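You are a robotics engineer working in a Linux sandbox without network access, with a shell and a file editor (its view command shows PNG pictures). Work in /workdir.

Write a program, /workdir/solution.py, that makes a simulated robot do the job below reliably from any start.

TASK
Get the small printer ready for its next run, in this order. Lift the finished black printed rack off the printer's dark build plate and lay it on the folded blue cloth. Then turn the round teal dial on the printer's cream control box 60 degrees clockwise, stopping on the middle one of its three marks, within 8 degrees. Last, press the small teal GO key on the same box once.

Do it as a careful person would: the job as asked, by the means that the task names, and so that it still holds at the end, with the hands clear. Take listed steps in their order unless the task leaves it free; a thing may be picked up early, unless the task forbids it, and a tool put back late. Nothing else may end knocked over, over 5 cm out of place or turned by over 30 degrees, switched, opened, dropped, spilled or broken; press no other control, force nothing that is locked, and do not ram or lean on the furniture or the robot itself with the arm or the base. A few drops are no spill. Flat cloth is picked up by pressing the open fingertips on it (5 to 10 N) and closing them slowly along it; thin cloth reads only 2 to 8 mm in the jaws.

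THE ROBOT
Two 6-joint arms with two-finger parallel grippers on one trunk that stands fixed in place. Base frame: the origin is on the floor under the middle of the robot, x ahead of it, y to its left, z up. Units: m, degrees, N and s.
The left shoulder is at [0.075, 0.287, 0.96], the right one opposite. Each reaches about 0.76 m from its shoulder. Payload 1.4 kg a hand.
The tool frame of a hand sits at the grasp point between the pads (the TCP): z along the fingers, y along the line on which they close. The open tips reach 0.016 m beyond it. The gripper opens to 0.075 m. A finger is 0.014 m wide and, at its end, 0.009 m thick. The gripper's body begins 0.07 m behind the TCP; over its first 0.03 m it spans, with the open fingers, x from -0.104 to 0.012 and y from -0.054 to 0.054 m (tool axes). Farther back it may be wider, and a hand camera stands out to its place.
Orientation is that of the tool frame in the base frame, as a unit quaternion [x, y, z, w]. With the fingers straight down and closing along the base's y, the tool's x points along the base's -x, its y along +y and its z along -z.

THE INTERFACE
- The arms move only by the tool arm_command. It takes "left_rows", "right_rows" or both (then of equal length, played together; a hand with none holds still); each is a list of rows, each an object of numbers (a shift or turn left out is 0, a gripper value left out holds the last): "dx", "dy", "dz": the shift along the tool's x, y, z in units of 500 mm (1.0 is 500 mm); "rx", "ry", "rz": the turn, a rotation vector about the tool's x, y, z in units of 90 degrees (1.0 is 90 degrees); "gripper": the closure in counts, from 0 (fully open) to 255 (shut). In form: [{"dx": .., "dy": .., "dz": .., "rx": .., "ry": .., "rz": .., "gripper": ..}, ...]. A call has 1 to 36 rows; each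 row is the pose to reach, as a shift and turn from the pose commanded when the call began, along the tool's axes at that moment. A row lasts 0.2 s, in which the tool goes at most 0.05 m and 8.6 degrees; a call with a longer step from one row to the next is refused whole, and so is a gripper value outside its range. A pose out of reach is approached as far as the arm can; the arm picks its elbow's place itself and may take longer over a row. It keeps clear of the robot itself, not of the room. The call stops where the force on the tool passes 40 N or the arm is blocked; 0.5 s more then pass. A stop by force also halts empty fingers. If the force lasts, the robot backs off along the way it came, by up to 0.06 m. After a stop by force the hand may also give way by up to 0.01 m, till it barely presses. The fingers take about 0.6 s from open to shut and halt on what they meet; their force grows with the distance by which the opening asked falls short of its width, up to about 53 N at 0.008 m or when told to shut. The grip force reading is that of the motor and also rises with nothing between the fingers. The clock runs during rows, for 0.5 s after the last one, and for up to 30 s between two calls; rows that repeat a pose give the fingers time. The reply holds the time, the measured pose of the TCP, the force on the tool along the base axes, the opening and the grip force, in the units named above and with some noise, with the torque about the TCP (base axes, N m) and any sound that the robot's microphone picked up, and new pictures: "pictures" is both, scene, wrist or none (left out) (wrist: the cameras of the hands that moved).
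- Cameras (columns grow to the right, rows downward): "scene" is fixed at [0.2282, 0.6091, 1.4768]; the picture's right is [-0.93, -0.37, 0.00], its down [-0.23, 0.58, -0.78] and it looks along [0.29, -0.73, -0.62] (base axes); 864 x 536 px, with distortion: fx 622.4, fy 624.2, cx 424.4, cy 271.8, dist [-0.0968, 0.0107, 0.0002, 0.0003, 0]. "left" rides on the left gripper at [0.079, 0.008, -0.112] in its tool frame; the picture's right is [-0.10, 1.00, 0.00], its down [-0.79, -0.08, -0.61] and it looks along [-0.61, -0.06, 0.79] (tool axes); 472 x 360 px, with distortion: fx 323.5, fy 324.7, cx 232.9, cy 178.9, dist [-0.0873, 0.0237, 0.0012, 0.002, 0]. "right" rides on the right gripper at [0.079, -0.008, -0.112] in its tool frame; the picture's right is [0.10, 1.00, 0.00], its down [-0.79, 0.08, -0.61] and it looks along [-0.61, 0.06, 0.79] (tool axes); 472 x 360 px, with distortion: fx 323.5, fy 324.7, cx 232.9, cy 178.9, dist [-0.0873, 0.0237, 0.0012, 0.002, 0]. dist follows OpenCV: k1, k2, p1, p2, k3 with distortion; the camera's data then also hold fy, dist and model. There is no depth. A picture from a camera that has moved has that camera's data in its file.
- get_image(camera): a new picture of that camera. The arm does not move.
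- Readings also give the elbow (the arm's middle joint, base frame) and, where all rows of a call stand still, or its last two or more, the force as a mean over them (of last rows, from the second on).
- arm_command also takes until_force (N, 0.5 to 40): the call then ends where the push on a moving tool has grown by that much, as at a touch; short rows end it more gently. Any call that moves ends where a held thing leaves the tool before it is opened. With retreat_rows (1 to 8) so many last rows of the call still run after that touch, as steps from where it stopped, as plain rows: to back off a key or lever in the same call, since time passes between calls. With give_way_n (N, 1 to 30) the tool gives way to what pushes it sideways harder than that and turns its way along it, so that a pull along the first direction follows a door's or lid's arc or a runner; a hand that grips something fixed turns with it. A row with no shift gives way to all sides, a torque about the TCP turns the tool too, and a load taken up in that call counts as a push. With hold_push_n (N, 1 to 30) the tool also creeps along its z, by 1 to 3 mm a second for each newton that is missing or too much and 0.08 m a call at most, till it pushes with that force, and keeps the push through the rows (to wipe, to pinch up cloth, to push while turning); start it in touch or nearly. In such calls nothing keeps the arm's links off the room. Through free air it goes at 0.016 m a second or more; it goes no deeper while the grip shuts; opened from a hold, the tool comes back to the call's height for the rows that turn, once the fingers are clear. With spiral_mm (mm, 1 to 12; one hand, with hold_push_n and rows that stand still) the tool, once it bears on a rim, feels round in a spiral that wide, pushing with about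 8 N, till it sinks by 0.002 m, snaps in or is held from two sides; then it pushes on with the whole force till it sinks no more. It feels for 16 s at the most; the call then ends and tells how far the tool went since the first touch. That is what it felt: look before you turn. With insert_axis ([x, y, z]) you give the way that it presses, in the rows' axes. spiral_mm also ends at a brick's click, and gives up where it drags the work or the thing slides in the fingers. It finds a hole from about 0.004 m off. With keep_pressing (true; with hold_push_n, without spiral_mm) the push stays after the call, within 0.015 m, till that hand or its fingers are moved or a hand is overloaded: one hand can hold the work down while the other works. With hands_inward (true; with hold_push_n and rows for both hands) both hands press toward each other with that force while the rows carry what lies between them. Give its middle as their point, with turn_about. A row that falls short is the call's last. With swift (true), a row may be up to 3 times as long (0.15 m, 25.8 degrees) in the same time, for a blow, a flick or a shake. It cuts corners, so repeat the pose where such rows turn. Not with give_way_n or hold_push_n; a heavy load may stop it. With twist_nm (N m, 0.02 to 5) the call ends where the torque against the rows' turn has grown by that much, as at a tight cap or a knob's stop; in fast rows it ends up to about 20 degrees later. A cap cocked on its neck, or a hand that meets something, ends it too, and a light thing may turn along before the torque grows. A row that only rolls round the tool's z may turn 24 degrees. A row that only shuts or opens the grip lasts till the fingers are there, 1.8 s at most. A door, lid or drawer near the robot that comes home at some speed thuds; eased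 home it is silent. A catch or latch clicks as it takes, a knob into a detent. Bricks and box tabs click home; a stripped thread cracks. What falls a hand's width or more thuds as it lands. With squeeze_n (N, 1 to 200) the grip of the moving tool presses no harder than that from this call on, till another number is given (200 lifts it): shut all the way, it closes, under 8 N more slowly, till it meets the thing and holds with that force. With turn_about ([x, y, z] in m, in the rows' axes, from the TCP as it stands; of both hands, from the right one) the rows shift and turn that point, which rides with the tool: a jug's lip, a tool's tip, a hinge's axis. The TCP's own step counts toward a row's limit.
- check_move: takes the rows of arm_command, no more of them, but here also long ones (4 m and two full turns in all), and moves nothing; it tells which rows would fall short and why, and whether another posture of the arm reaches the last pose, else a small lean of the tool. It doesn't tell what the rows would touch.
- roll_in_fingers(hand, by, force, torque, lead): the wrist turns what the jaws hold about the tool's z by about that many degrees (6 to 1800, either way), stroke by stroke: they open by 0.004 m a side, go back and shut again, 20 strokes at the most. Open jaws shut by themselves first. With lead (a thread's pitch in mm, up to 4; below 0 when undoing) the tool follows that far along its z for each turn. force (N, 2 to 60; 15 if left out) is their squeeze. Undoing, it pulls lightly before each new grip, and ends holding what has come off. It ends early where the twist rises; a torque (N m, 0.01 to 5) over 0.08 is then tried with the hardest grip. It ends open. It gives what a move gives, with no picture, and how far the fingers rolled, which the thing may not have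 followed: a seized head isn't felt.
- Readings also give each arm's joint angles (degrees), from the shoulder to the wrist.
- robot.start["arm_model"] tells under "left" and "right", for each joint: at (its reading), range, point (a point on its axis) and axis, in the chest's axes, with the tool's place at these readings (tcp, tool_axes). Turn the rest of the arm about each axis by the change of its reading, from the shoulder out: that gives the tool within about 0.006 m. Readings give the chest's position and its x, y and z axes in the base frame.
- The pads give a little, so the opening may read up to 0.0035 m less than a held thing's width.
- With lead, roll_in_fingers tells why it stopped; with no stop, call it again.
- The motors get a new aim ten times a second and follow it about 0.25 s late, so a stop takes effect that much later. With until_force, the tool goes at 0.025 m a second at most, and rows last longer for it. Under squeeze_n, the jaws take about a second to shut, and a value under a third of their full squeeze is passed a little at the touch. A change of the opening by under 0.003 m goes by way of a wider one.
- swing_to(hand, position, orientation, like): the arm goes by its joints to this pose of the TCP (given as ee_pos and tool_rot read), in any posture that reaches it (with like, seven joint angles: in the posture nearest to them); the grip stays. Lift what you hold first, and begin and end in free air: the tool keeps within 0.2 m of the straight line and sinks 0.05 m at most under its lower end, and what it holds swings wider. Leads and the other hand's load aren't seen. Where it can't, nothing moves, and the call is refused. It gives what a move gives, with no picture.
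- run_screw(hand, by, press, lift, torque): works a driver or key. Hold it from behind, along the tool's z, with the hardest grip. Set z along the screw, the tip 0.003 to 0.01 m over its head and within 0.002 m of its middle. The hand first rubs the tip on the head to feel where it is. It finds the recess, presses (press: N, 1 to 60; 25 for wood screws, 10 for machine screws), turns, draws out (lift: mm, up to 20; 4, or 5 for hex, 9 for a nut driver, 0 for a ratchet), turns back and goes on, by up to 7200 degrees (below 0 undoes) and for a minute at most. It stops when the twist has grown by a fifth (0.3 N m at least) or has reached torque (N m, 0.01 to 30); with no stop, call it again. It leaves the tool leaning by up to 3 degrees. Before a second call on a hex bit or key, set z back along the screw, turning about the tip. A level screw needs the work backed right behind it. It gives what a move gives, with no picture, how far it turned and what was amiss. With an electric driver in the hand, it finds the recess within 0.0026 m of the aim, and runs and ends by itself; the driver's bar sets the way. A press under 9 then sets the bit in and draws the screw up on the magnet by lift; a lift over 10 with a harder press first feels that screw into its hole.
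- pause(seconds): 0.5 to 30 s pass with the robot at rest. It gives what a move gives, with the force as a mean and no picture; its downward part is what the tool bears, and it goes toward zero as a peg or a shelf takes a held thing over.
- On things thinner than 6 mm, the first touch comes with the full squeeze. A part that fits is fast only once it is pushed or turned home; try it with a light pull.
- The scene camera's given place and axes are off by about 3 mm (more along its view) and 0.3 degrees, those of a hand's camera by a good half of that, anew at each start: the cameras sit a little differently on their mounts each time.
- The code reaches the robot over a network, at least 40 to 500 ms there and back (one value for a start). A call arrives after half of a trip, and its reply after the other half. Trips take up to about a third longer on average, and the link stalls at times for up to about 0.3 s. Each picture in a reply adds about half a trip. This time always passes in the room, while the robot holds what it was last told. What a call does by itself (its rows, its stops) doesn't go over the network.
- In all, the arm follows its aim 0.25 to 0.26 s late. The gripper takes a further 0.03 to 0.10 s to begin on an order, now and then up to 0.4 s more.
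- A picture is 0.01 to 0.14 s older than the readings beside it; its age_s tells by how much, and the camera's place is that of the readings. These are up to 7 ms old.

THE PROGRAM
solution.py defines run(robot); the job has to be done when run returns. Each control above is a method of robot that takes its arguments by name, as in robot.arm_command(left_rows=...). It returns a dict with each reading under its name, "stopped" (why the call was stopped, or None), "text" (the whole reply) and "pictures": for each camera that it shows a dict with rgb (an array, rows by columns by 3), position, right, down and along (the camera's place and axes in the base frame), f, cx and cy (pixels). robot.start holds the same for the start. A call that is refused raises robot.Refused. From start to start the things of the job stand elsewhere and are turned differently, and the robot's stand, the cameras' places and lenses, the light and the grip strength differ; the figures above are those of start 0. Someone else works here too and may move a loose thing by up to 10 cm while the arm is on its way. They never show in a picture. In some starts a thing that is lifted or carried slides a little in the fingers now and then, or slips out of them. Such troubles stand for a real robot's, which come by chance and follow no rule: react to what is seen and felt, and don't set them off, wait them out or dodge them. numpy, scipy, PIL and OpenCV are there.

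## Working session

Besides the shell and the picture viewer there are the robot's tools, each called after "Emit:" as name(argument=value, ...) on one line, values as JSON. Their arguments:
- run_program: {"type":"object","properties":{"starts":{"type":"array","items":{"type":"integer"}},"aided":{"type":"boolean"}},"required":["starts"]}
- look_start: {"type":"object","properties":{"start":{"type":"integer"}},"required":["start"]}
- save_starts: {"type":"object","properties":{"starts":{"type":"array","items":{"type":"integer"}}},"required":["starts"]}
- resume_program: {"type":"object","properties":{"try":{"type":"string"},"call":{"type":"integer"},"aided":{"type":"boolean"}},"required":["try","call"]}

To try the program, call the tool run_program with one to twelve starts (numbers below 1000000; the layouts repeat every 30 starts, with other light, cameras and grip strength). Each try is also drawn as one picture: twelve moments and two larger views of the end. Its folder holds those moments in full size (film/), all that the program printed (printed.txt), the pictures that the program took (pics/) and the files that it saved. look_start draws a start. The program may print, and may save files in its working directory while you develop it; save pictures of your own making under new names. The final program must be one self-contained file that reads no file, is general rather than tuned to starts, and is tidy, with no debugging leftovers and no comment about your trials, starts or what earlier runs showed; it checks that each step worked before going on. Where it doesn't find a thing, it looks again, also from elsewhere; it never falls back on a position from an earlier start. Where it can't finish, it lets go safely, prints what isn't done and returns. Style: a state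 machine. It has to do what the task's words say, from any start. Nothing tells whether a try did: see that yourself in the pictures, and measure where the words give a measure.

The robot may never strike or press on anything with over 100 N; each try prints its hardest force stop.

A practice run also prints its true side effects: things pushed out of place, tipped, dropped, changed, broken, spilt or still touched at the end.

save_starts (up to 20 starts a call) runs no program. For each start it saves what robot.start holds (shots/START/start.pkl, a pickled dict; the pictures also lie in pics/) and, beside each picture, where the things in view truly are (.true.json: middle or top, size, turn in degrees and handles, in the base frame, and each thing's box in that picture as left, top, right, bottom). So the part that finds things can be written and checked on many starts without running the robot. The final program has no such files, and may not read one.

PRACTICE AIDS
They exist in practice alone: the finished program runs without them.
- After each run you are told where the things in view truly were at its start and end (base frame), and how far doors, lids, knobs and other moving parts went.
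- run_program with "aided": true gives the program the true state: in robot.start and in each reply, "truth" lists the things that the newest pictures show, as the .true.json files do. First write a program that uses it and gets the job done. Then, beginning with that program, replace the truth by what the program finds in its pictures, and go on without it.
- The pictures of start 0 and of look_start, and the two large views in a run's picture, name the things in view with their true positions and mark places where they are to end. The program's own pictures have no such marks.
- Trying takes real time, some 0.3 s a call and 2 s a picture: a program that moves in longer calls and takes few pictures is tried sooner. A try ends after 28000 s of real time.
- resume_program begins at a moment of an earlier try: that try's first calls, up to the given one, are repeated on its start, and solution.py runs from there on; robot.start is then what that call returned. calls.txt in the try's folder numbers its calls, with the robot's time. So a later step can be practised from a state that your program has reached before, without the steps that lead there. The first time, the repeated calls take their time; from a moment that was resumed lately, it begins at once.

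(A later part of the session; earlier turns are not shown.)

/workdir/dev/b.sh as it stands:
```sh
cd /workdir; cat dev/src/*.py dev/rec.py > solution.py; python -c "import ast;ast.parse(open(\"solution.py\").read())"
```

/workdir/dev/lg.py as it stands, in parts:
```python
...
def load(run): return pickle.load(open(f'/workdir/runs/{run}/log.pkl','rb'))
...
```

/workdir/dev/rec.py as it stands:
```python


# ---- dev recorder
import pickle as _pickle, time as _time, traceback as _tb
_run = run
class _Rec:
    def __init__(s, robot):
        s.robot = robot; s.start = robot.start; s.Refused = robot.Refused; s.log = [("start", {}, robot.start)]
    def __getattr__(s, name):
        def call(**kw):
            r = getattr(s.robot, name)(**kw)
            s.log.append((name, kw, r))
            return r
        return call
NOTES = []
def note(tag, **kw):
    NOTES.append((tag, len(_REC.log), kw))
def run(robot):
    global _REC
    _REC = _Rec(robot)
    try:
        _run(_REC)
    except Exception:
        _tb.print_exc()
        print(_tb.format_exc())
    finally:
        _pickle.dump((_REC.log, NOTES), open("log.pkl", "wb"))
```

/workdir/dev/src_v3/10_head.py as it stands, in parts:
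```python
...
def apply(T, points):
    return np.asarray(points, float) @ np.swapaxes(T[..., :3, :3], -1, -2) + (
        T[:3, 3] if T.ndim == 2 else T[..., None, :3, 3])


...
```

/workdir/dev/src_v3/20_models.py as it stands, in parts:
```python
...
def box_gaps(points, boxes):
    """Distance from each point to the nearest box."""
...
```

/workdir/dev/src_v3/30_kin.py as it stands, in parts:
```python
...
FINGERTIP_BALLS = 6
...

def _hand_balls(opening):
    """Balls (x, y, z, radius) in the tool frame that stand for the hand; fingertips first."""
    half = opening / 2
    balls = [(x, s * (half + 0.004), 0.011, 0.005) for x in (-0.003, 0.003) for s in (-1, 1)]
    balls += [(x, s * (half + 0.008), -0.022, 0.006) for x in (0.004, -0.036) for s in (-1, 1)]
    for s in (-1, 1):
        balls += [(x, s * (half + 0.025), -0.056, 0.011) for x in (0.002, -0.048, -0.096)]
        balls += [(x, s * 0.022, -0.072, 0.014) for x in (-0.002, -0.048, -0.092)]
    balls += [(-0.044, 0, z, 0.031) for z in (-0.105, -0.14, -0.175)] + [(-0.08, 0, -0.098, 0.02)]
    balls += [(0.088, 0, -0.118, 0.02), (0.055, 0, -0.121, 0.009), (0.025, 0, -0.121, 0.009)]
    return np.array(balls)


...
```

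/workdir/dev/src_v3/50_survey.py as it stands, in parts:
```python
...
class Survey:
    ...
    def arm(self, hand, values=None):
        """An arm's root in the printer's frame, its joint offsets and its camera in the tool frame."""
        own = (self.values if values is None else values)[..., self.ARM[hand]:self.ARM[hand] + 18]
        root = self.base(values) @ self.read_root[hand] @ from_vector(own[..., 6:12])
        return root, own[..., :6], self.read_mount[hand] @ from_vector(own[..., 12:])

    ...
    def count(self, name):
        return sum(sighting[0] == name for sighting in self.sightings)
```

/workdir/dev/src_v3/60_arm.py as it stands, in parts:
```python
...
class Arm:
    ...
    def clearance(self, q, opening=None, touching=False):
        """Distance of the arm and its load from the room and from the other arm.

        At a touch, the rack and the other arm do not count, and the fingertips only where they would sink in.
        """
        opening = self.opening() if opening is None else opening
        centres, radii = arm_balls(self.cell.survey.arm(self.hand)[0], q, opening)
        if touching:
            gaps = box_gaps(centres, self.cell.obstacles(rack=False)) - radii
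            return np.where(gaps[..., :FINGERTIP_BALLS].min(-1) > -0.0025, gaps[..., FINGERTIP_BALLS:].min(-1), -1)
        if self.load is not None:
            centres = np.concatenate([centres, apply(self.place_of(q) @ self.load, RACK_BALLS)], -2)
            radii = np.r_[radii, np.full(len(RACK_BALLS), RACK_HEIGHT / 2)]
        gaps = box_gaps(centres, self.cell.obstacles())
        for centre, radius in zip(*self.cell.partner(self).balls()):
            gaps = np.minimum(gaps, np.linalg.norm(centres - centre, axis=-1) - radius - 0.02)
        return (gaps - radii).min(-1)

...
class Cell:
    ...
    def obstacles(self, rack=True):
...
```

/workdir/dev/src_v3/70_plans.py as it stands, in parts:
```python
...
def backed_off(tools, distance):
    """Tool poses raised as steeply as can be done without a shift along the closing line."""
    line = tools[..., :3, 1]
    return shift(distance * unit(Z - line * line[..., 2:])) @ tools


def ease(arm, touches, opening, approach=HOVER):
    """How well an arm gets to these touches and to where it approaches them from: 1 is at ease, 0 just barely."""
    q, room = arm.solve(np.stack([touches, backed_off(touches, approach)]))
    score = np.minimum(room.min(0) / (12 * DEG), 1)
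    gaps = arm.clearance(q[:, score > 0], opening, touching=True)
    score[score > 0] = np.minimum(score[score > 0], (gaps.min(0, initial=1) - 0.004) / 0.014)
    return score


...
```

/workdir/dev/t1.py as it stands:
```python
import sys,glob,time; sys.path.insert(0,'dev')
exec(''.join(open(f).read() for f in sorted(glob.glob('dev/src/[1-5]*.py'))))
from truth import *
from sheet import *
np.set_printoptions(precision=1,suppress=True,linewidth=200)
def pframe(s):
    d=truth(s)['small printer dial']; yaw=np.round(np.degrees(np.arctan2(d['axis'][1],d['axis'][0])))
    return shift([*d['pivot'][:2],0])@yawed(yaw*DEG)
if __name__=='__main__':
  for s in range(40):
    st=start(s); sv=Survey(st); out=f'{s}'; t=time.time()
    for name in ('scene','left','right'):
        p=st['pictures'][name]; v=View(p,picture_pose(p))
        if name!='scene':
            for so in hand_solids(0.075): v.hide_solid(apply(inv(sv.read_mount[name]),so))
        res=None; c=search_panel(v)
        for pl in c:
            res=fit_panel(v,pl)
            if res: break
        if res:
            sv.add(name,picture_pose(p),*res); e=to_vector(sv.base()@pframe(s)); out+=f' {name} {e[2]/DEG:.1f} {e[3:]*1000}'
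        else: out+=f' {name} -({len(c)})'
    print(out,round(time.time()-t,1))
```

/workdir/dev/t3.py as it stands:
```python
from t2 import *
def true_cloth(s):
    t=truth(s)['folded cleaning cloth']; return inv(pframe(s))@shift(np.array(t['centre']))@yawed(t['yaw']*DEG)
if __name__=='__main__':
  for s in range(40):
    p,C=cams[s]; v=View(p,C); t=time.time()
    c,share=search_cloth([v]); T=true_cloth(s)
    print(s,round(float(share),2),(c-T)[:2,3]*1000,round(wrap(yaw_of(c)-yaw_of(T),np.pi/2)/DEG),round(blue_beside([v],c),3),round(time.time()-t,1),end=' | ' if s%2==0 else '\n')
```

```bash
cd /workdir; cat dev/drop3.py; echo ------; cat dev/drop6.py; echo -----; cat dev/t15.py; echo ----; cat dev/t7.py; echo; cat dev/lg.py
```

```text
"""outcomes of drops along the planned carry (my own rough model), and whether a grip is found"""
from t7 import *
import drop as D, pickle
def outcomes(s,n,rng):
    c=mkcell(s)
    place(c,c.arms['left'],np.array([45,-15,95,70,0,0])*DEG,0.075); place(c,c.arms['right'],np.array([-45,-15,95,70,0,0])*DEG,0.075)
    a=c.arms['right']; sc,g=plan_pick(a,c.rack,c.cloth)
    g2=straightened(g); l,rk=plan_laying(a,g2[None],c.cloth); r0=c.rack
    place(c,a,a.solve(above(c.rack@g,0.05))[0],0.062); a.load=inv(g2); c.rack=None
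    for p in PASSAGES+[None]:
        w=a.level_route(backed_off(rk[0]@g2,HOVER),0.025 if p is None else 0.007,p)
        if w is not None: break
    R_=a.place_of(w)@a.load; st=np.r_[0,np.cumsum(np.linalg.norm(np.diff(R_[:,:3,3],axis=0),axis=1))]
    out=[]
    for k in range(n):
        i=min(np.searchsorted(st,rng.uniform(0,st[-1])),len(st)-2); v=unit(R_[i+1,:3,3]-R_[i,:3,3]+1e-9)*0.08
        mu,damp=((0.2,0.5),(0.3,0.35),(0.25,1),(0.35,0.5))[k%4]; m=D.model(mu,c.cloth); m.geom_solref[:]=(0.006,damp)
        T=shift(rng.normal(size=3)*0.002+(-0.002,0,-0.012))@R_[i]@turn(rng.normal(size=3)*DEG)
        E,hit=D.drop(m,T,v,rng.normal(size=3)*0.3); out.append((s,T,E,D.kind(E,hit)))
    return out
if __name__=='__main__':
    rng=np.random.default_rng(1); O=[]
    for s in range(30): O+=outcomes(s,16,rng)
    pickle.dump(O,open('dev/outc.pkl','wb')); print(Counter(o[3] for o in O))
------
from t7 import *
import pickle
O=pickle.load(open('dev/outc.pkl','rb')); C={}
bad=[int(l.split()[0]) for f in ('/tmp/d0.txt','/tmp/d1.txt') for l in open(f) if l[0].isdigit()]
log,notes=pickle.load(open('runs/031_start22/log.pkl','rb')); E=[kw for t,i,kw in notes if t=='racks'][-1]['fits'][0][0]
O.append((22,None,E,'l')); bad.append(len(O)-1)
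for k in sorted(bad)[int(sys.argv[1])::2]:
    s,T,E,kind=O[k]
    if s not in C:
        c=mkcell(s); place(c,c.arms['left'],np.array([45,-15,95,70,0,0])*DEG,0.075); place(c,c.arms['right'],np.array([-45,-15,95,70,0,0])*DEG,0.075); C[s]=c
    c=C[s]; c.rack=E; m=apply(E,(0,0,0.01))*1000; t=time.time()
    out=f'{k:3d} {s:2d} {kind} (%.0f,%.0f,%.0f)'%tuple(m)+' y%.0f p%.0f r%.0f'%(yaw_of(E)/DEG,np.degrees(np.arcsin(E[2,0])),np.degrees(np.arctan2(E[2,1],E[2,2])))
    for h in ('right','left'):
        sc,g=plan_pick(c.arms[h],upright(E),c.cloth)
        out+=f' | {h[0]} {sc:.2f}'+('' if g is None or sc<0 else f' p{np.degrees(np.arcsin(-g[2,2])):3.0f} x{g[0,3]*1000:4.0f} z{g[2,3]*1000:3.0f} sk{wrap(np.arctan2(-g[0,1],g[1,1]),np.pi)/DEG:.0f}')
    print(out,round(time.time()-t,1),flush=True)
-----
from t7 import *
for s in map(int,sys.argv[1:]):
    c=mkcell(s)
    place(c,c.arms['left'],np.array([45,-15,95,70,0,0])*DEG,0.075); place(c,c.arms['right'],np.array([-45,-15,95,70,0,0])*DEG,0.075)
    a=c.arms['right']; sc,g=plan_pick(a,c.rack,c.cloth)
    g2=straightened(g); l,rk=plan_laying(a,g2[None],c.cloth); r0=c.rack
    place(c,a,a.solve(above(c.rack@g,0.05))[0],0.062); a.load=inv(g2); c.rack=None
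    print(s)
    for p in PASSAGES+[None]:
        w=a.level_route(backed_off(rk[0]@g2,HOVER),0.025 if p is None else 0.007,p)
        if w is None: print(None); continue
        R_=a.place_of(w)@a.load; print(' '.join(f'({R_[k,0,3]*1000:.0f},{R_[k,1,3]*1000:.0f},{yaw_of(R_[k])/DEG:.0f})' for k in range(60,len(w),60)))
----
from t4 import *
import warnings
def place(c,a,q,opening):
    r=dict(c.reply); T=c.survey.read_root[a.hand]@forward(q)
    r[a.hand+'_ee_pos']=T[:3,3]; r[a.hand+'_tool_rot']=Rotation.from_matrix(T[:3,:3]).as_quat(); r[a.hand+'_opening']=opening; c.reply=r
if __name__=='__main__':
  for s in range(30):
    c=mkcell(s); t=time.time()
    place(c,c.arms['left'],np.array([45,-15,95,70,0,0])*DEG,0.075); place(c,c.arms['right'],np.array([-45,-15,95,70,0,0])*DEG,0.075)
    a=c.arms['right']; sc,g=plan_pick(a,c.rack,c.cloth)
    if g is None: print(s,"none"); continue
    g2=straightened(g); l,rk=plan_laying(a,g2[None],c.cloth); r0=c.rack
    place(c,a,a.solve(above(c.rack@g,0.05))[0],0.062); a.load=inv(g2); c.rack=None
    t=time.time(); w=a.level_route(backed_off(rk[0]@g2,HOVER),0.007,PASSAGES[0])
    out=f'{s:2d} sc{sc:.2f} rack({r0[0,3]*1000:.0f},{r0[1,3]*1000:.0f},{yaw_of(r0)/DEG:.0f}) p{np.degrees(np.arcsin(-g[2,2])):3.0f} x{g[0,3]*1000:4.0f} lay({rk[0][0,3]*1000:.0f},{rk[0][1,3]*1000:.0f},{yaw_of(rk[0])/DEG:.0f})'
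    if w is None: out+=' NO WAY'
    else:
        R_=a.place_of(w)@a.load; out+=' '+' '.join(f'({R_[k,0,3]*1000:.0f},{R_[k,1,3]*1000:.0f},{yaw_of(R_[k])/DEG:.0f})' for k in range(60,len(w),60))+f' room {joint_room(w).min()/DEG:.0f} gap {a.clearance(w).min()*1000:.0f}'
    g=plan_dial(a,-60*DEG)[1]; g=inv(PANEL)@g; print(out,"dial h%.0f p%.0f"%(np.degrees(np.arctan2(-g[0,1],g[1,1])),np.degrees(np.arcsin(-g[2,2]))),round(time.time()-t,1))

import sys; sys.path.insert(0,'dev')
from t1 import *
import pickle
def load(run): return pickle.load(open(f'/workdir/runs/{run}/log.pkl','rb'))
def orders(log,hand):
    st=log[0][2]; sv=Survey(st); R=inv(sv.read_root[hand]); o=tool_pose(st,hand); out=[]
    for i,(name,kw,r) in enumerate(log):
        rows=kw.get(hand+'_rows')
        path=None
        if rows:
            path=o@from_vector(np.array([[w.get(k,0) for k in ('rx','ry','rz','dx','dy','dz')] for w in rows])*np.repeat([90*DEG,0.5],3))
            o=path[-1]
            if r['stopped']: o=tool_pose(r,hand)
        if hand+'_ee_pos' in r: out.append((i,name,inverse(R@o),inverse(R@tool_pose(r,hand)),None if path is None else inverse(R@path),r))
    return out
if __name__=='__main__':
    np.set_printoptions(precision=2,suppress=True,linewidth=200,formatter={'float':lambda v:f'{v:6.2f}'})
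    log,notes=load(sys.argv[1]); prev=None
    for i,name,qo,qm,path,r in orders(log,sys.argv[2]):
        if prev is not None: print(i,name[:5],'dord',(qo-prev[0])/DEG,'dmeas',(qm-prev[1])/DEG,'lag',(qo-qm)/DEG,r['time_s'])
        prev=qo,qm
```

```bash
cd /workdir; grep -l "left the tool" runs/*/printed.txt | head -30; ls runs | wc -l; cat dev/drop2.py; cat dev/drop4.py
```

```text
runs/020_start28/printed.txt
runs/021_start44/printed.txt
runs/022_start44/printed.txt
runs/023_start44/printed.txt
runs/028_start55/printed.txt
runs/028_start58/printed.txt
runs/029_start18/printed.txt
runs/029_start22/printed.txt
runs/029_start26/printed.txt
runs/031_start23/printed.txt
87
from drop import *
from collections import Counter
Ms=[]
for mu,damp in ((0.2,0.5),(0.3,0.35),(0.25,1),(0.35,0.5)):
    m=model(mu); m.geom_solref[:]=(0.006,damp); Ms.append(m)
rng=np.random.default_rng(0)
ys=np.arange(-0.11,0.101,0.006)
def line(x,zf,yaw):
    s=''
    for m in Ms:
        for y in ys:
            T=shift((x+rng.normal()*0.003,y,zf(y)+abs(rng.normal())*0.002))@yawed((yaw+rng.normal()*2)*DEG)@turn(rng.normal(size=3)*DEG)
            s+=kind(*drop(m,T,(0,0.08,0),rng.normal(size=3)*0.3))
        s+=' '
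    c=Counter(s); n=len(Ms)*len(ys)
    return s+' '+' '.join(f'{k}{100*c[k]/n:3.0f}' for k in 'FKUSr')
high=lambda y:0.88
low=lambda y:np.interp(y,(-0.055,-0.035),(0.858,0.84))
if __name__=='__main__':
  for name,zf in (('high',high),('low ',low)):
    for x in (0.095,0.11,0.125):
        for yaw in (-45,-25,0,25,180):
            if name=='low ' and abs(yaw) in (45,25): zz=lambda y:0.858
            else: zz=zf
            print(name,f'{x:.3f} {yaw:4d}',line(x,zz,yaw),flush=True)
from t7 import *
import pickle
O=pickle.load(open('dev/outc.pkl','rb')); part=int(sys.argv[1]); C={}
res=[]
for k,(s,T,E,kind) in enumerate(O):
    if k%2!=part: continue
    if kind=='.' and (k//2)%4: continue
    if s not in C:
        c=mkcell(s); place(c,c.arms['left'],np.array([45,-15,95,70,0,0])*DEG,0.075); place(c,c.arms['right'],np.array([-45,-15,95,70,0,0])*DEG,0.075); C[s]=c
    c=C[s]; c.rack=E
    sc=[plan_pick(c.arms['right'],upright(E),c.cloth)[0]]
    if sc[0]<=0: sc.append(plan_pick(c.arms['left'],upright(E),c.cloth)[0])
    res.append((k,kind,max(sc)))
    if max(sc)<=0:
        m=apply(E,(0,0,0.01))*1000
        print(k,s,kind,'from y%.0f'%(T[1,3]*1000),'at (%.0f,%.0f,%.0f)'%tuple(m),'yaw %.0f pitch %.0f roll %.0f'%(yaw_of(E)/DEG,np.degrees(np.arcsin(E[2,0])),np.degrees(np.arctan2(E[2,1],E[2,2]))),flush=True)
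print(Counter((kd,sc>0) for k,kd,sc in res))
```

```bash
cd /workdir; cat dev/drop.py; cat dev/t4.py | head -30; python - <<'E'
import pickle,collections
O=pickle.load(open('dev/outc.pkl','rb')); print(collections.Counter(o[3] for o in O))
E
```

```text
"""my own rough model of the measured geometry: what becomes of a rack that is let go somewhere"""
import sys; sys.path.insert(0,'dev')
from t1 import *
import mujoco
def box(name,F,lo,hi):
    lo,hi=np.array(lo),np.array(hi); c=apply(F,(lo+hi)/2); q=Rotation.from_matrix(F[:3,:3]).as_quat()[[3,0,1,2]]
    return f'<geom name="{name}" type="box" pos="{" ".join(map(str,c))}" quat="{" ".join(map(str,q))}" size="{" ".join(map(str,(hi-lo)/2))}"/>'
def model(mu,cloth=None):
    I=pose(); G=[box('desk',I,(-0.112,-1,0.72),(0.7,1,0.76)),box('slab',PANEL,(-0.032,-0.066,-0.025),(0.087,0.042,-0.001)),
      box('stand',I,(0.0,-0.045,0.76),(0.07,0.025,0.785)),box('bracket',I,(0.025,-0.11,0.76),(0.055,-0.04,0.775)),
      box('bed',I,(-0.029,-0.347,0.83),(0.211,-0.093,0.85)),box('frame',I,(-0.05,-0.33,0.76),(0.4,-0.11,0.81)),
      box('motor',I,(0.19,-0.085,0.76),(0.25,-0.035,0.825)),box('rods',I,(0.212,-0.07,0.8),(0.25,-0.04,1.1)),box('psu',I,(0.235,-0.03,0.76),(0.4,0.06,0.95)),
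      box('spool',I,(0.17,0.15,0.76),(0.3,0.35,0.85)),
      box('go',PANEL,(-0.0165,-0.055,-0.002),(-0.0075,-0.041,0.0012)),box('type',PANEL,(0.0155,-0.0585,-0.002),(0.0245,-0.0415,0.0012))]
    c=apply(PANEL,(0,0,0.005)); q=Rotation.from_matrix(PANEL[:3,:3]).as_quat()[[3,0,1,2]]
    G.append(f'<geom name="dial" type="cylinder" pos="{" ".join(map(str,c))}" quat="{" ".join(map(str,q))}" size="0.0164 0.005"/>')
    if cloth is not None: G.append(box('cloth',cloth,(-0.082,-0.082,-0.02),(0.082,0.082,0)))
    R=[box('r',I,(-0.083,-0.0315,0),(0.082,0.006,0.0155))]+[box(f't{k}',I,(-0.081+0.034*k,0.006,0),(-0.059+0.034*k,0.030,0.019)) for k in range(5)]
    xml=f'''<mujoco><option timestep="0.002" cone="elliptic" impratio="5"/><default><geom friction="{mu} 0.005 0.0001" density="500" solref="0.008 1"/></default>
    <worldbody>{"".join(G)}<body name="rack"><freejoint/>{"".join(R)}</body></worldbody></mujoco>'''
    return mujoco.MjModel.from_xml_string(xml)
def drop(m,T,v=(0,0,0),w=(0,0,0)):
    d=mujoco.MjData(m); d.qpos[:3]=T[:3,3]; d.qpos[3:]=Rotation.from_matrix(T[:3,:3]).as_quat()[[3,0,1,2]]; d.qvel[:3]=v; d.qvel[3:]=w
    keys={m.geom(n).id for n in('go','type')}; hit=False
    for k in range(120):
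        mujoco.mj_step(m,d,5)
        if d.ncon and not hit: hit=bool(keys&set(d.contact.geom[:d.ncon].ravel().tolist()))
        if d.qpos[2]<0.68 or (k>25 and abs(d.qvel).max()<0.005): break
    return pose(Rotation.from_quat(d.qpos[[4,5,6,3]]).as_matrix(),d.qpos[:3]),hit
def kind(E,hit):
    if E[2,3]<0.7: return 'F'
    if hit: return 'K'
    tilt=np.degrees(np.arccos(np.clip(E[2,2],-1,1))); roll=abs(np.degrees(np.arcsin(E[2,1])))
    if tilt>140: return 'U'
    if tilt>50: return 'S'
    if tilt<5: return '.'
    return 'l' if roll<15 else 'r'
if __name__=='__main__':
    obs=[((104,-89,876),135,0,'floor'),((104,-73,874),-9,0,'(92,-65,848) 17 t25'),((106,-53,877),-2,0,'(108,-52,836) -2 t1'),((106,-27,878),159,0,'(117,-3,816) 160 t32'),((66,18,864),39,0,'(31,13,828) 46 t11'),((105,35,873),-1,0,'(129,62,792) 4 t90'),((104,50,876),-1,0,'(108,110,769) 14 t174')]
    for mu in (0.2,0.3,0.45,0.7):
        m=model(mu); print('mu',mu)
        for p,yaw,_,o in obs:
            E,hit=drop(m,shift((np.array(p)+(3,0,3))/1000)@yawed(yaw*DEG)); c=apply(E,(0,0,0.01))*1000
            print(f'   ({c[0]:.0f},{c[1]:.0f},{c[2]:.0f}) {yaw_of(E)/DEG:.0f} t{np.degrees(np.arccos(E[2,2])):.0f} {kind(E,hit)}   seen {o}')
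import sys,glob; sys.path.insert(0,'dev')
from t3 import *
exec(''.join(open(f).read() for f in sorted(glob.glob('dev/src/[6-7]*.py'))),globals())
class R: pass
def mkcell(s):
    r=R(); r.start=start(s); c=Cell(r); c.survey.rough=pframe(s); c.survey.sightings=[('x',)]
    c.rack=true_rack(s); T=true_cloth(s); T[2,3]=CLOTH_Z; c.cloth=T; return c
if __name__=='__main__':
  for s in range(30):
    c=mkcell(s); out=f'{s:2d}'; t=time.time()
    for h in HANDS:
        a=c.arms[h]; sc,g=plan_pick(a,c.rack,c.cloth); out+=f' | {h[0]} {sc:5.2f}'
        if sc>0:
            l,rk=plan_laying(a,g[None],c.cloth); q0=a.solve(above(c.rack@g))[0]; q1=a.solve(above(rk[0]@g))[0]
            way=a.place_of(np.linspace(q0,q1,20))@inv(g)
            out+=f' p{np.degrees(np.arcsin(-g[2,2])):3.0f} x{g[0,3]*1000:4.0f} bend{a.solve(c.rack@g)[0][2]/DEG:3.0f} lay{l[0]:5.2f} yaw{yaw_of(rk[0])/DEG:5.0f} tilt{np.degrees(np.arccos(way[:,2,2].min())):3.0f}'
        else: out+=' '*43
        sd,g=plan_dial(a,-60*DEG); sk,k=plan_key(a)
        pit=lambda g: np.degrees(np.arccos(np.clip((inv(PANEL)@g)[2,2]*-1,-1,1)))
        out+=f' d{sd:5.2f}/{pit(g):2.0f} k{sk:5.2f}/{pit(k):2.0f}'
    print(out,round(time.time()-t,1))
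Counter({'.': 309, 'l': 130, 'r': 20, 'U': 15, 'S': 6})
```

View /workdir/runs/033_start10/film.png

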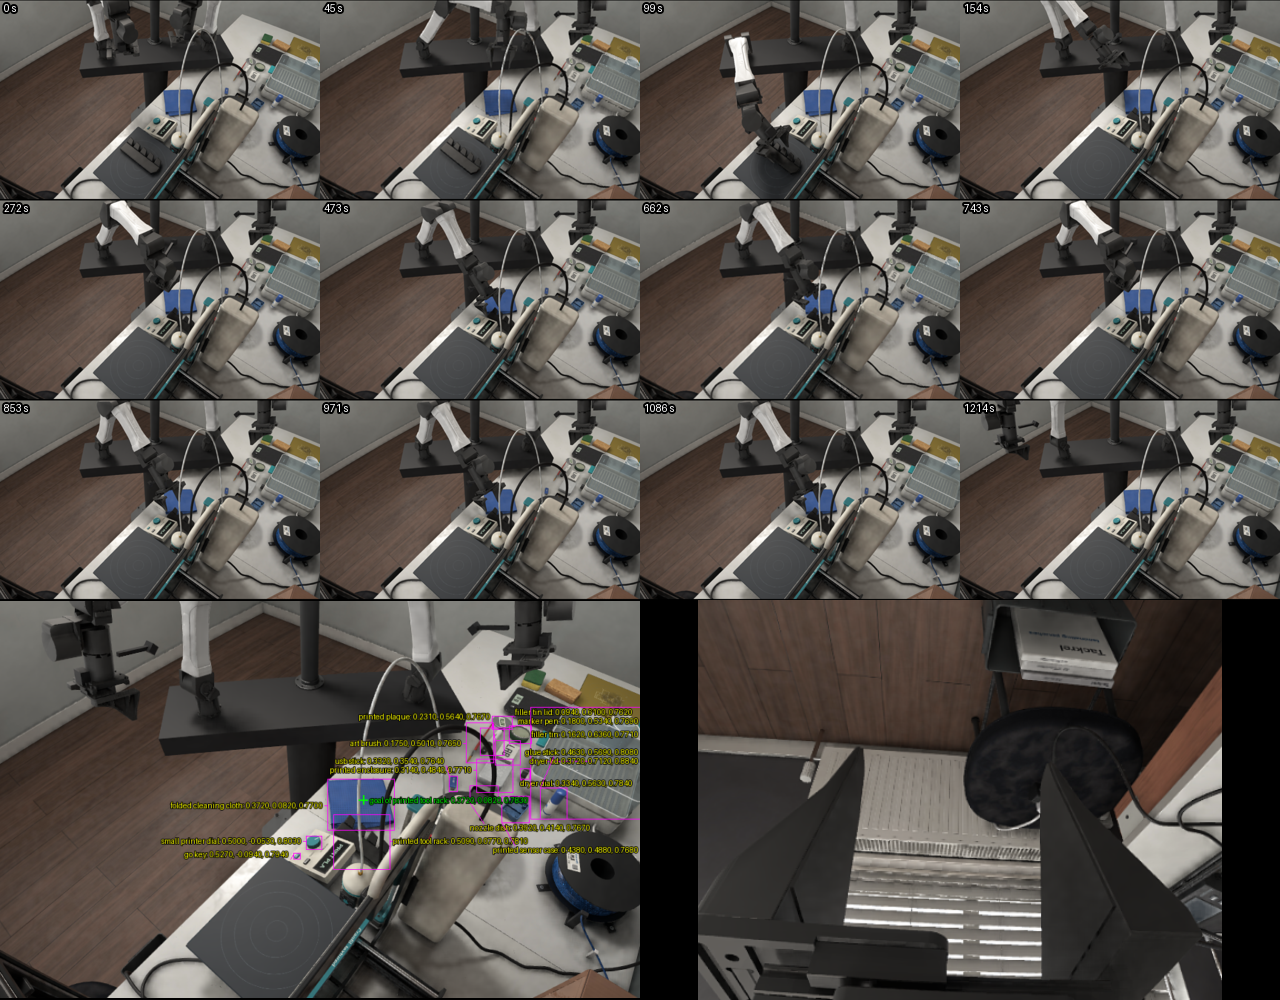

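```bash
cd /workdir; python - <<'E'
import re
def sub(f,a,b):
    s=open(f).read(); assert s.count(a)==1,(f,a,s.count(a)); open(f,'w').write(s.replace(a,b))
sub('dev/src/60_arm.py','''        At a touch, the rack and the other arm do not count, and the fingertips only where they would sink in.
''','''        At a touch, the fingertips, the rack and the other arm do not count.
''')
sub('dev/src/60_arm.py','''            gaps = box_gaps(centres, self.cell.obstacles(rack=False)) - radii
            return np.where(gaps[..., :FINGERTIP_BALLS].min(-1) > -0.0025, gaps[..., FINGERTIP_BALLS:].min(-1), -1)
''','''            return (box_gaps(centres, self.cell.obstacles(rack=False)) - radii)[..., FINGERTIP_BALLS:].min(-1)
''')
sub('dev/src/70_plans.py','''def ease(arm''','''def tips_get_down(touches, opening, obstacles):
    """Whether the fingertips pass all obstacles on their way down to these touches, and do not sink in there."""
    tips = hand_balls(opening)[:FINGERTIP_BALLS]
    return np.all([box_gaps(apply(backed_off(touches, height), tips[:, :3]), obstacles) - tips[:, 3] > gap
                   for height, gap in ((0, -0.0025), (0.014, 0.002), (0.028, 0.002))], (0, -1))


def ease(arm''')
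sub('dev/src/70_plans.py','''    gaps = arm.clearance(q[:, score > 0], opening, touching=True)
''','''    score[score > 0] *= tips_get_down(touches[score > 0], opening, arm.cell.obstacles(rack=False))
    gaps = arm.clearance(q[:, score > 0], opening, touching=True)
''')
s=open('dev/src/30_kin.py').read().replace('_hand_balls','hand_balls'); open('dev/src/30_kin.py','w').write(s)
E
grep -rn "_hand_balls" dev/*.py | head; cat dev/t1.py | head -20; time python dev/t7.py
```

```text
import sys,glob,time; sys.path.insert(0,'dev')
exec(''.join(open(f).read() for f in sorted(glob.glob('dev/src/[1-5]*.py'))))
from truth import *
from sheet import *
np.set_printoptions(precision=1,suppress=True,linewidth=200)
def pframe(s):
    d=truth(s)['small printer dial']; yaw=np.round(np.degrees(np.arctan2(d['axis'][1],d['axis'][0])))
    return shift([*d['pivot'][:2],0])@yawed(yaw*DEG)
if __name__=='__main__':
  for s in range(40):
    st=start(s); sv=Survey(st); out=f'{s}'; t=time.time()
    for name in ('scene','left','right'):
        p=st['pictures'][name]; v=View(p,picture_pose(p))
        if name!='scene':
            for so in hand_solids(0.075): v.hide_solid(apply(inv(sv.read_mount[name]),so))
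        res=None; c=search_panel(v)
        for pl in c:
            res=fit_panel(v,pl)
            if res: break
        if res:
 0 sc1.30 rack(72,-188,-0) p 21 x -40 lay(-7,158,-14) (106,-115,0) (120,65,0) room 16 gap 11 dial h-42 p75 0.8
 1 sc1.39 rack(71,-187,-0) p 30 x -24 lay(16,292,16) (106,-115,0) (120,65,8) room 17 gap 9 dial h-54 p85 1.0
 2 sc1.35 rack(72,-188,-0) p 21 x -32 lay(17,281,16) (106,-115,0) (120,65,8) room 17 gap 9 dial h-54 p85 0.8
 3 sc1.42 rack(72,-187,-0) p 36 x -16 lay(20,280,21) (106,-115,-0) (120,65,8) room 16 gap 9 dial h-54 p85 1.0
 4 sc1.39 rack(72,-188,-0) p 21 x -24 lay(-13,223,34) (106,-115,0) (120,65,8) room 12 gap 9 dial h-54 p85 0.9
 5 sc0.42 rack(14,-182,-83) p 27 x -79 lay(-14,229,2) (106,-115,-16) (120,65,-16) room 13 gap 9 dial h-42 p75 0.8
 6 sc0.69 rack(9,-173,87) p 27 x  72 lay(-27,198,-144) (106,-115,164) (120,65,180) room 16 gap 11 dial h-54 p85 0.9
 7 sc1.30 rack(72,-188,-0) p 21 x -40 lay(-35,147,-48) (106,-115,-0) (120,65,-16) room 16 gap 11 dial h-42 p75 0.8
 8 sc1.31 rack(23,-192,94) p 33 x  40 lay(-10,190,166) (106,-115,164) (120,65,164) room 12 gap 9 dial h-54 p85 1.1
 9 sc1.40 rack(72,-187,-0) p 30 x -24 lay(-1,271,1) (106,-115,0) (120,65,-0) room 17 gap 11 dial h-54 p85 0.9
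10 sc1.46 rack(71,-187,-0) p 36 x   0 lay(4,185,-10) (106,-115,-0) (120,65,0) room 16 gap 11 dial h-54 p85 1.0
11 sc1.36 rack(71,-187,-0) p 27 x -24 lay(17,219,-6) (106,-115,-8) (120,65,8) room 13 gap 10 dial h-48 p80 0.8
12 sc1.39 rack(72,-188,-0) p 21 x -24 lay(-25,197,-8) (106,-115,-0) (120,65,-0) room 12 gap 11 dial h-54 p85 0.9
13 sc1.44 rack(16,-204,-88) p 30 x  -8 lay(-21,185,26) (106,-115,-16) (120,65,-16) room 18 gap 9 dial h-54 p85 1.2
14 sc1.30 rack(73,-187,-0) p 21 x -40 lay(-1,250,10) (106,-115,0) (120,65,8) room 16 gap 9 dial h-42 p75 0.8
15 sc1.09 rack(72,-187,-0) p 18 x -64 lay(-30,291,43) (106,-115,0) (120,65,8) room 13 gap 9 dial h-24 p70 0.7
16 sc0.67 rack(9,-196,96) p 24 x  72 lay(-9,286,-172) (106,-115,164) (120,65,164) room 18 gap 9 dial h-42 p75 0.8
17 sc0.99 rack(8,-258,87) p 30 x  56 lay(-30,162,-160) (106,-115,164) (120,65,172) room 18 gap 10 dial h-54 p85 0.9
18 sc1.40 rack(72,-187,-0) p 30 x -24 lay(-35,156,35) (106,-115,-0) (120,65,8) room 16 gap 9 dial h-54 p85 0.8
19 sc1.35 rack(56,-312,174) p 21 x  24 lay(-24,229,-152) (106,-115,-172) (120,65,-172) room 14 gap 9 dial h138 p80 0.6
20 sc1.40 rack(71,-187,-0) p 27 x -24 lay(-11,173,-35) (106,-115,-8) (120,65,-8) room 13 gap 11 dial h-48 p80 0.7
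21 sc1.40 rack(72,-187,-0) p 33 x -24 lay(21,153,13) (106,-115,-0) (120,65,8) room 12 gap 9 dial h-54 p85 0.9
22 sc1.40 rack(72,-187,-0) p 30 x -24 lay(-10,144,24) (106,-115,0) (120,65,8) room 17 gap 9 dial h-54 p85 0.8
23 sc1.46 rack(72,-188,-0) p 42 x  -8 lay(-10,288,72) (106,-115,8) (120,65,8) room 23 gap 9 dial h-54 p85 1.0
24 sc1.40 rack(71,-187,-0) p 27 x -24 lay(3,322,19) (106,-115,-0) (120,65,8) room 12 gap 9 dial h-48 p80 0.8
25 sc1.28 rack(6,-238,-81) p 27 x -40 lay(-2,165,3) (106,-115,-16) (120,65,-16) room 15 gap 9 dial h-54 p85 0.8
26 sc1.46 rack(2,-176,97) p 39 x   8 lay(11,214,-153) (106,-115,164) (120,65,172) room 14 gap 10 dial h-54 p85 0.9
27 sc1.36 rack(72,-188,-0) p 21 x -24 lay(12,315,11) (106,-115,-0) (120,65,0) room 12 gap 11 dial h-54 p85 0.7
28 sc0.78 rack(108,-305,4) p 27 x -56 lay(-15,175,40) NO WAY dial h60 p55 0.3
29 sc1.45 rack(72,-187,-0) p 33 x  -8 lay(-6,225,-8) (106,-115,0) (120,65,0) room 20 gap 11 dial h-54 p85 0.8
real	1m24.673s
user	1m21.499s
sys	0m2.841s
```

```bash
cd /workdir; sh dev/b.sh
```

```text
(no output)
```

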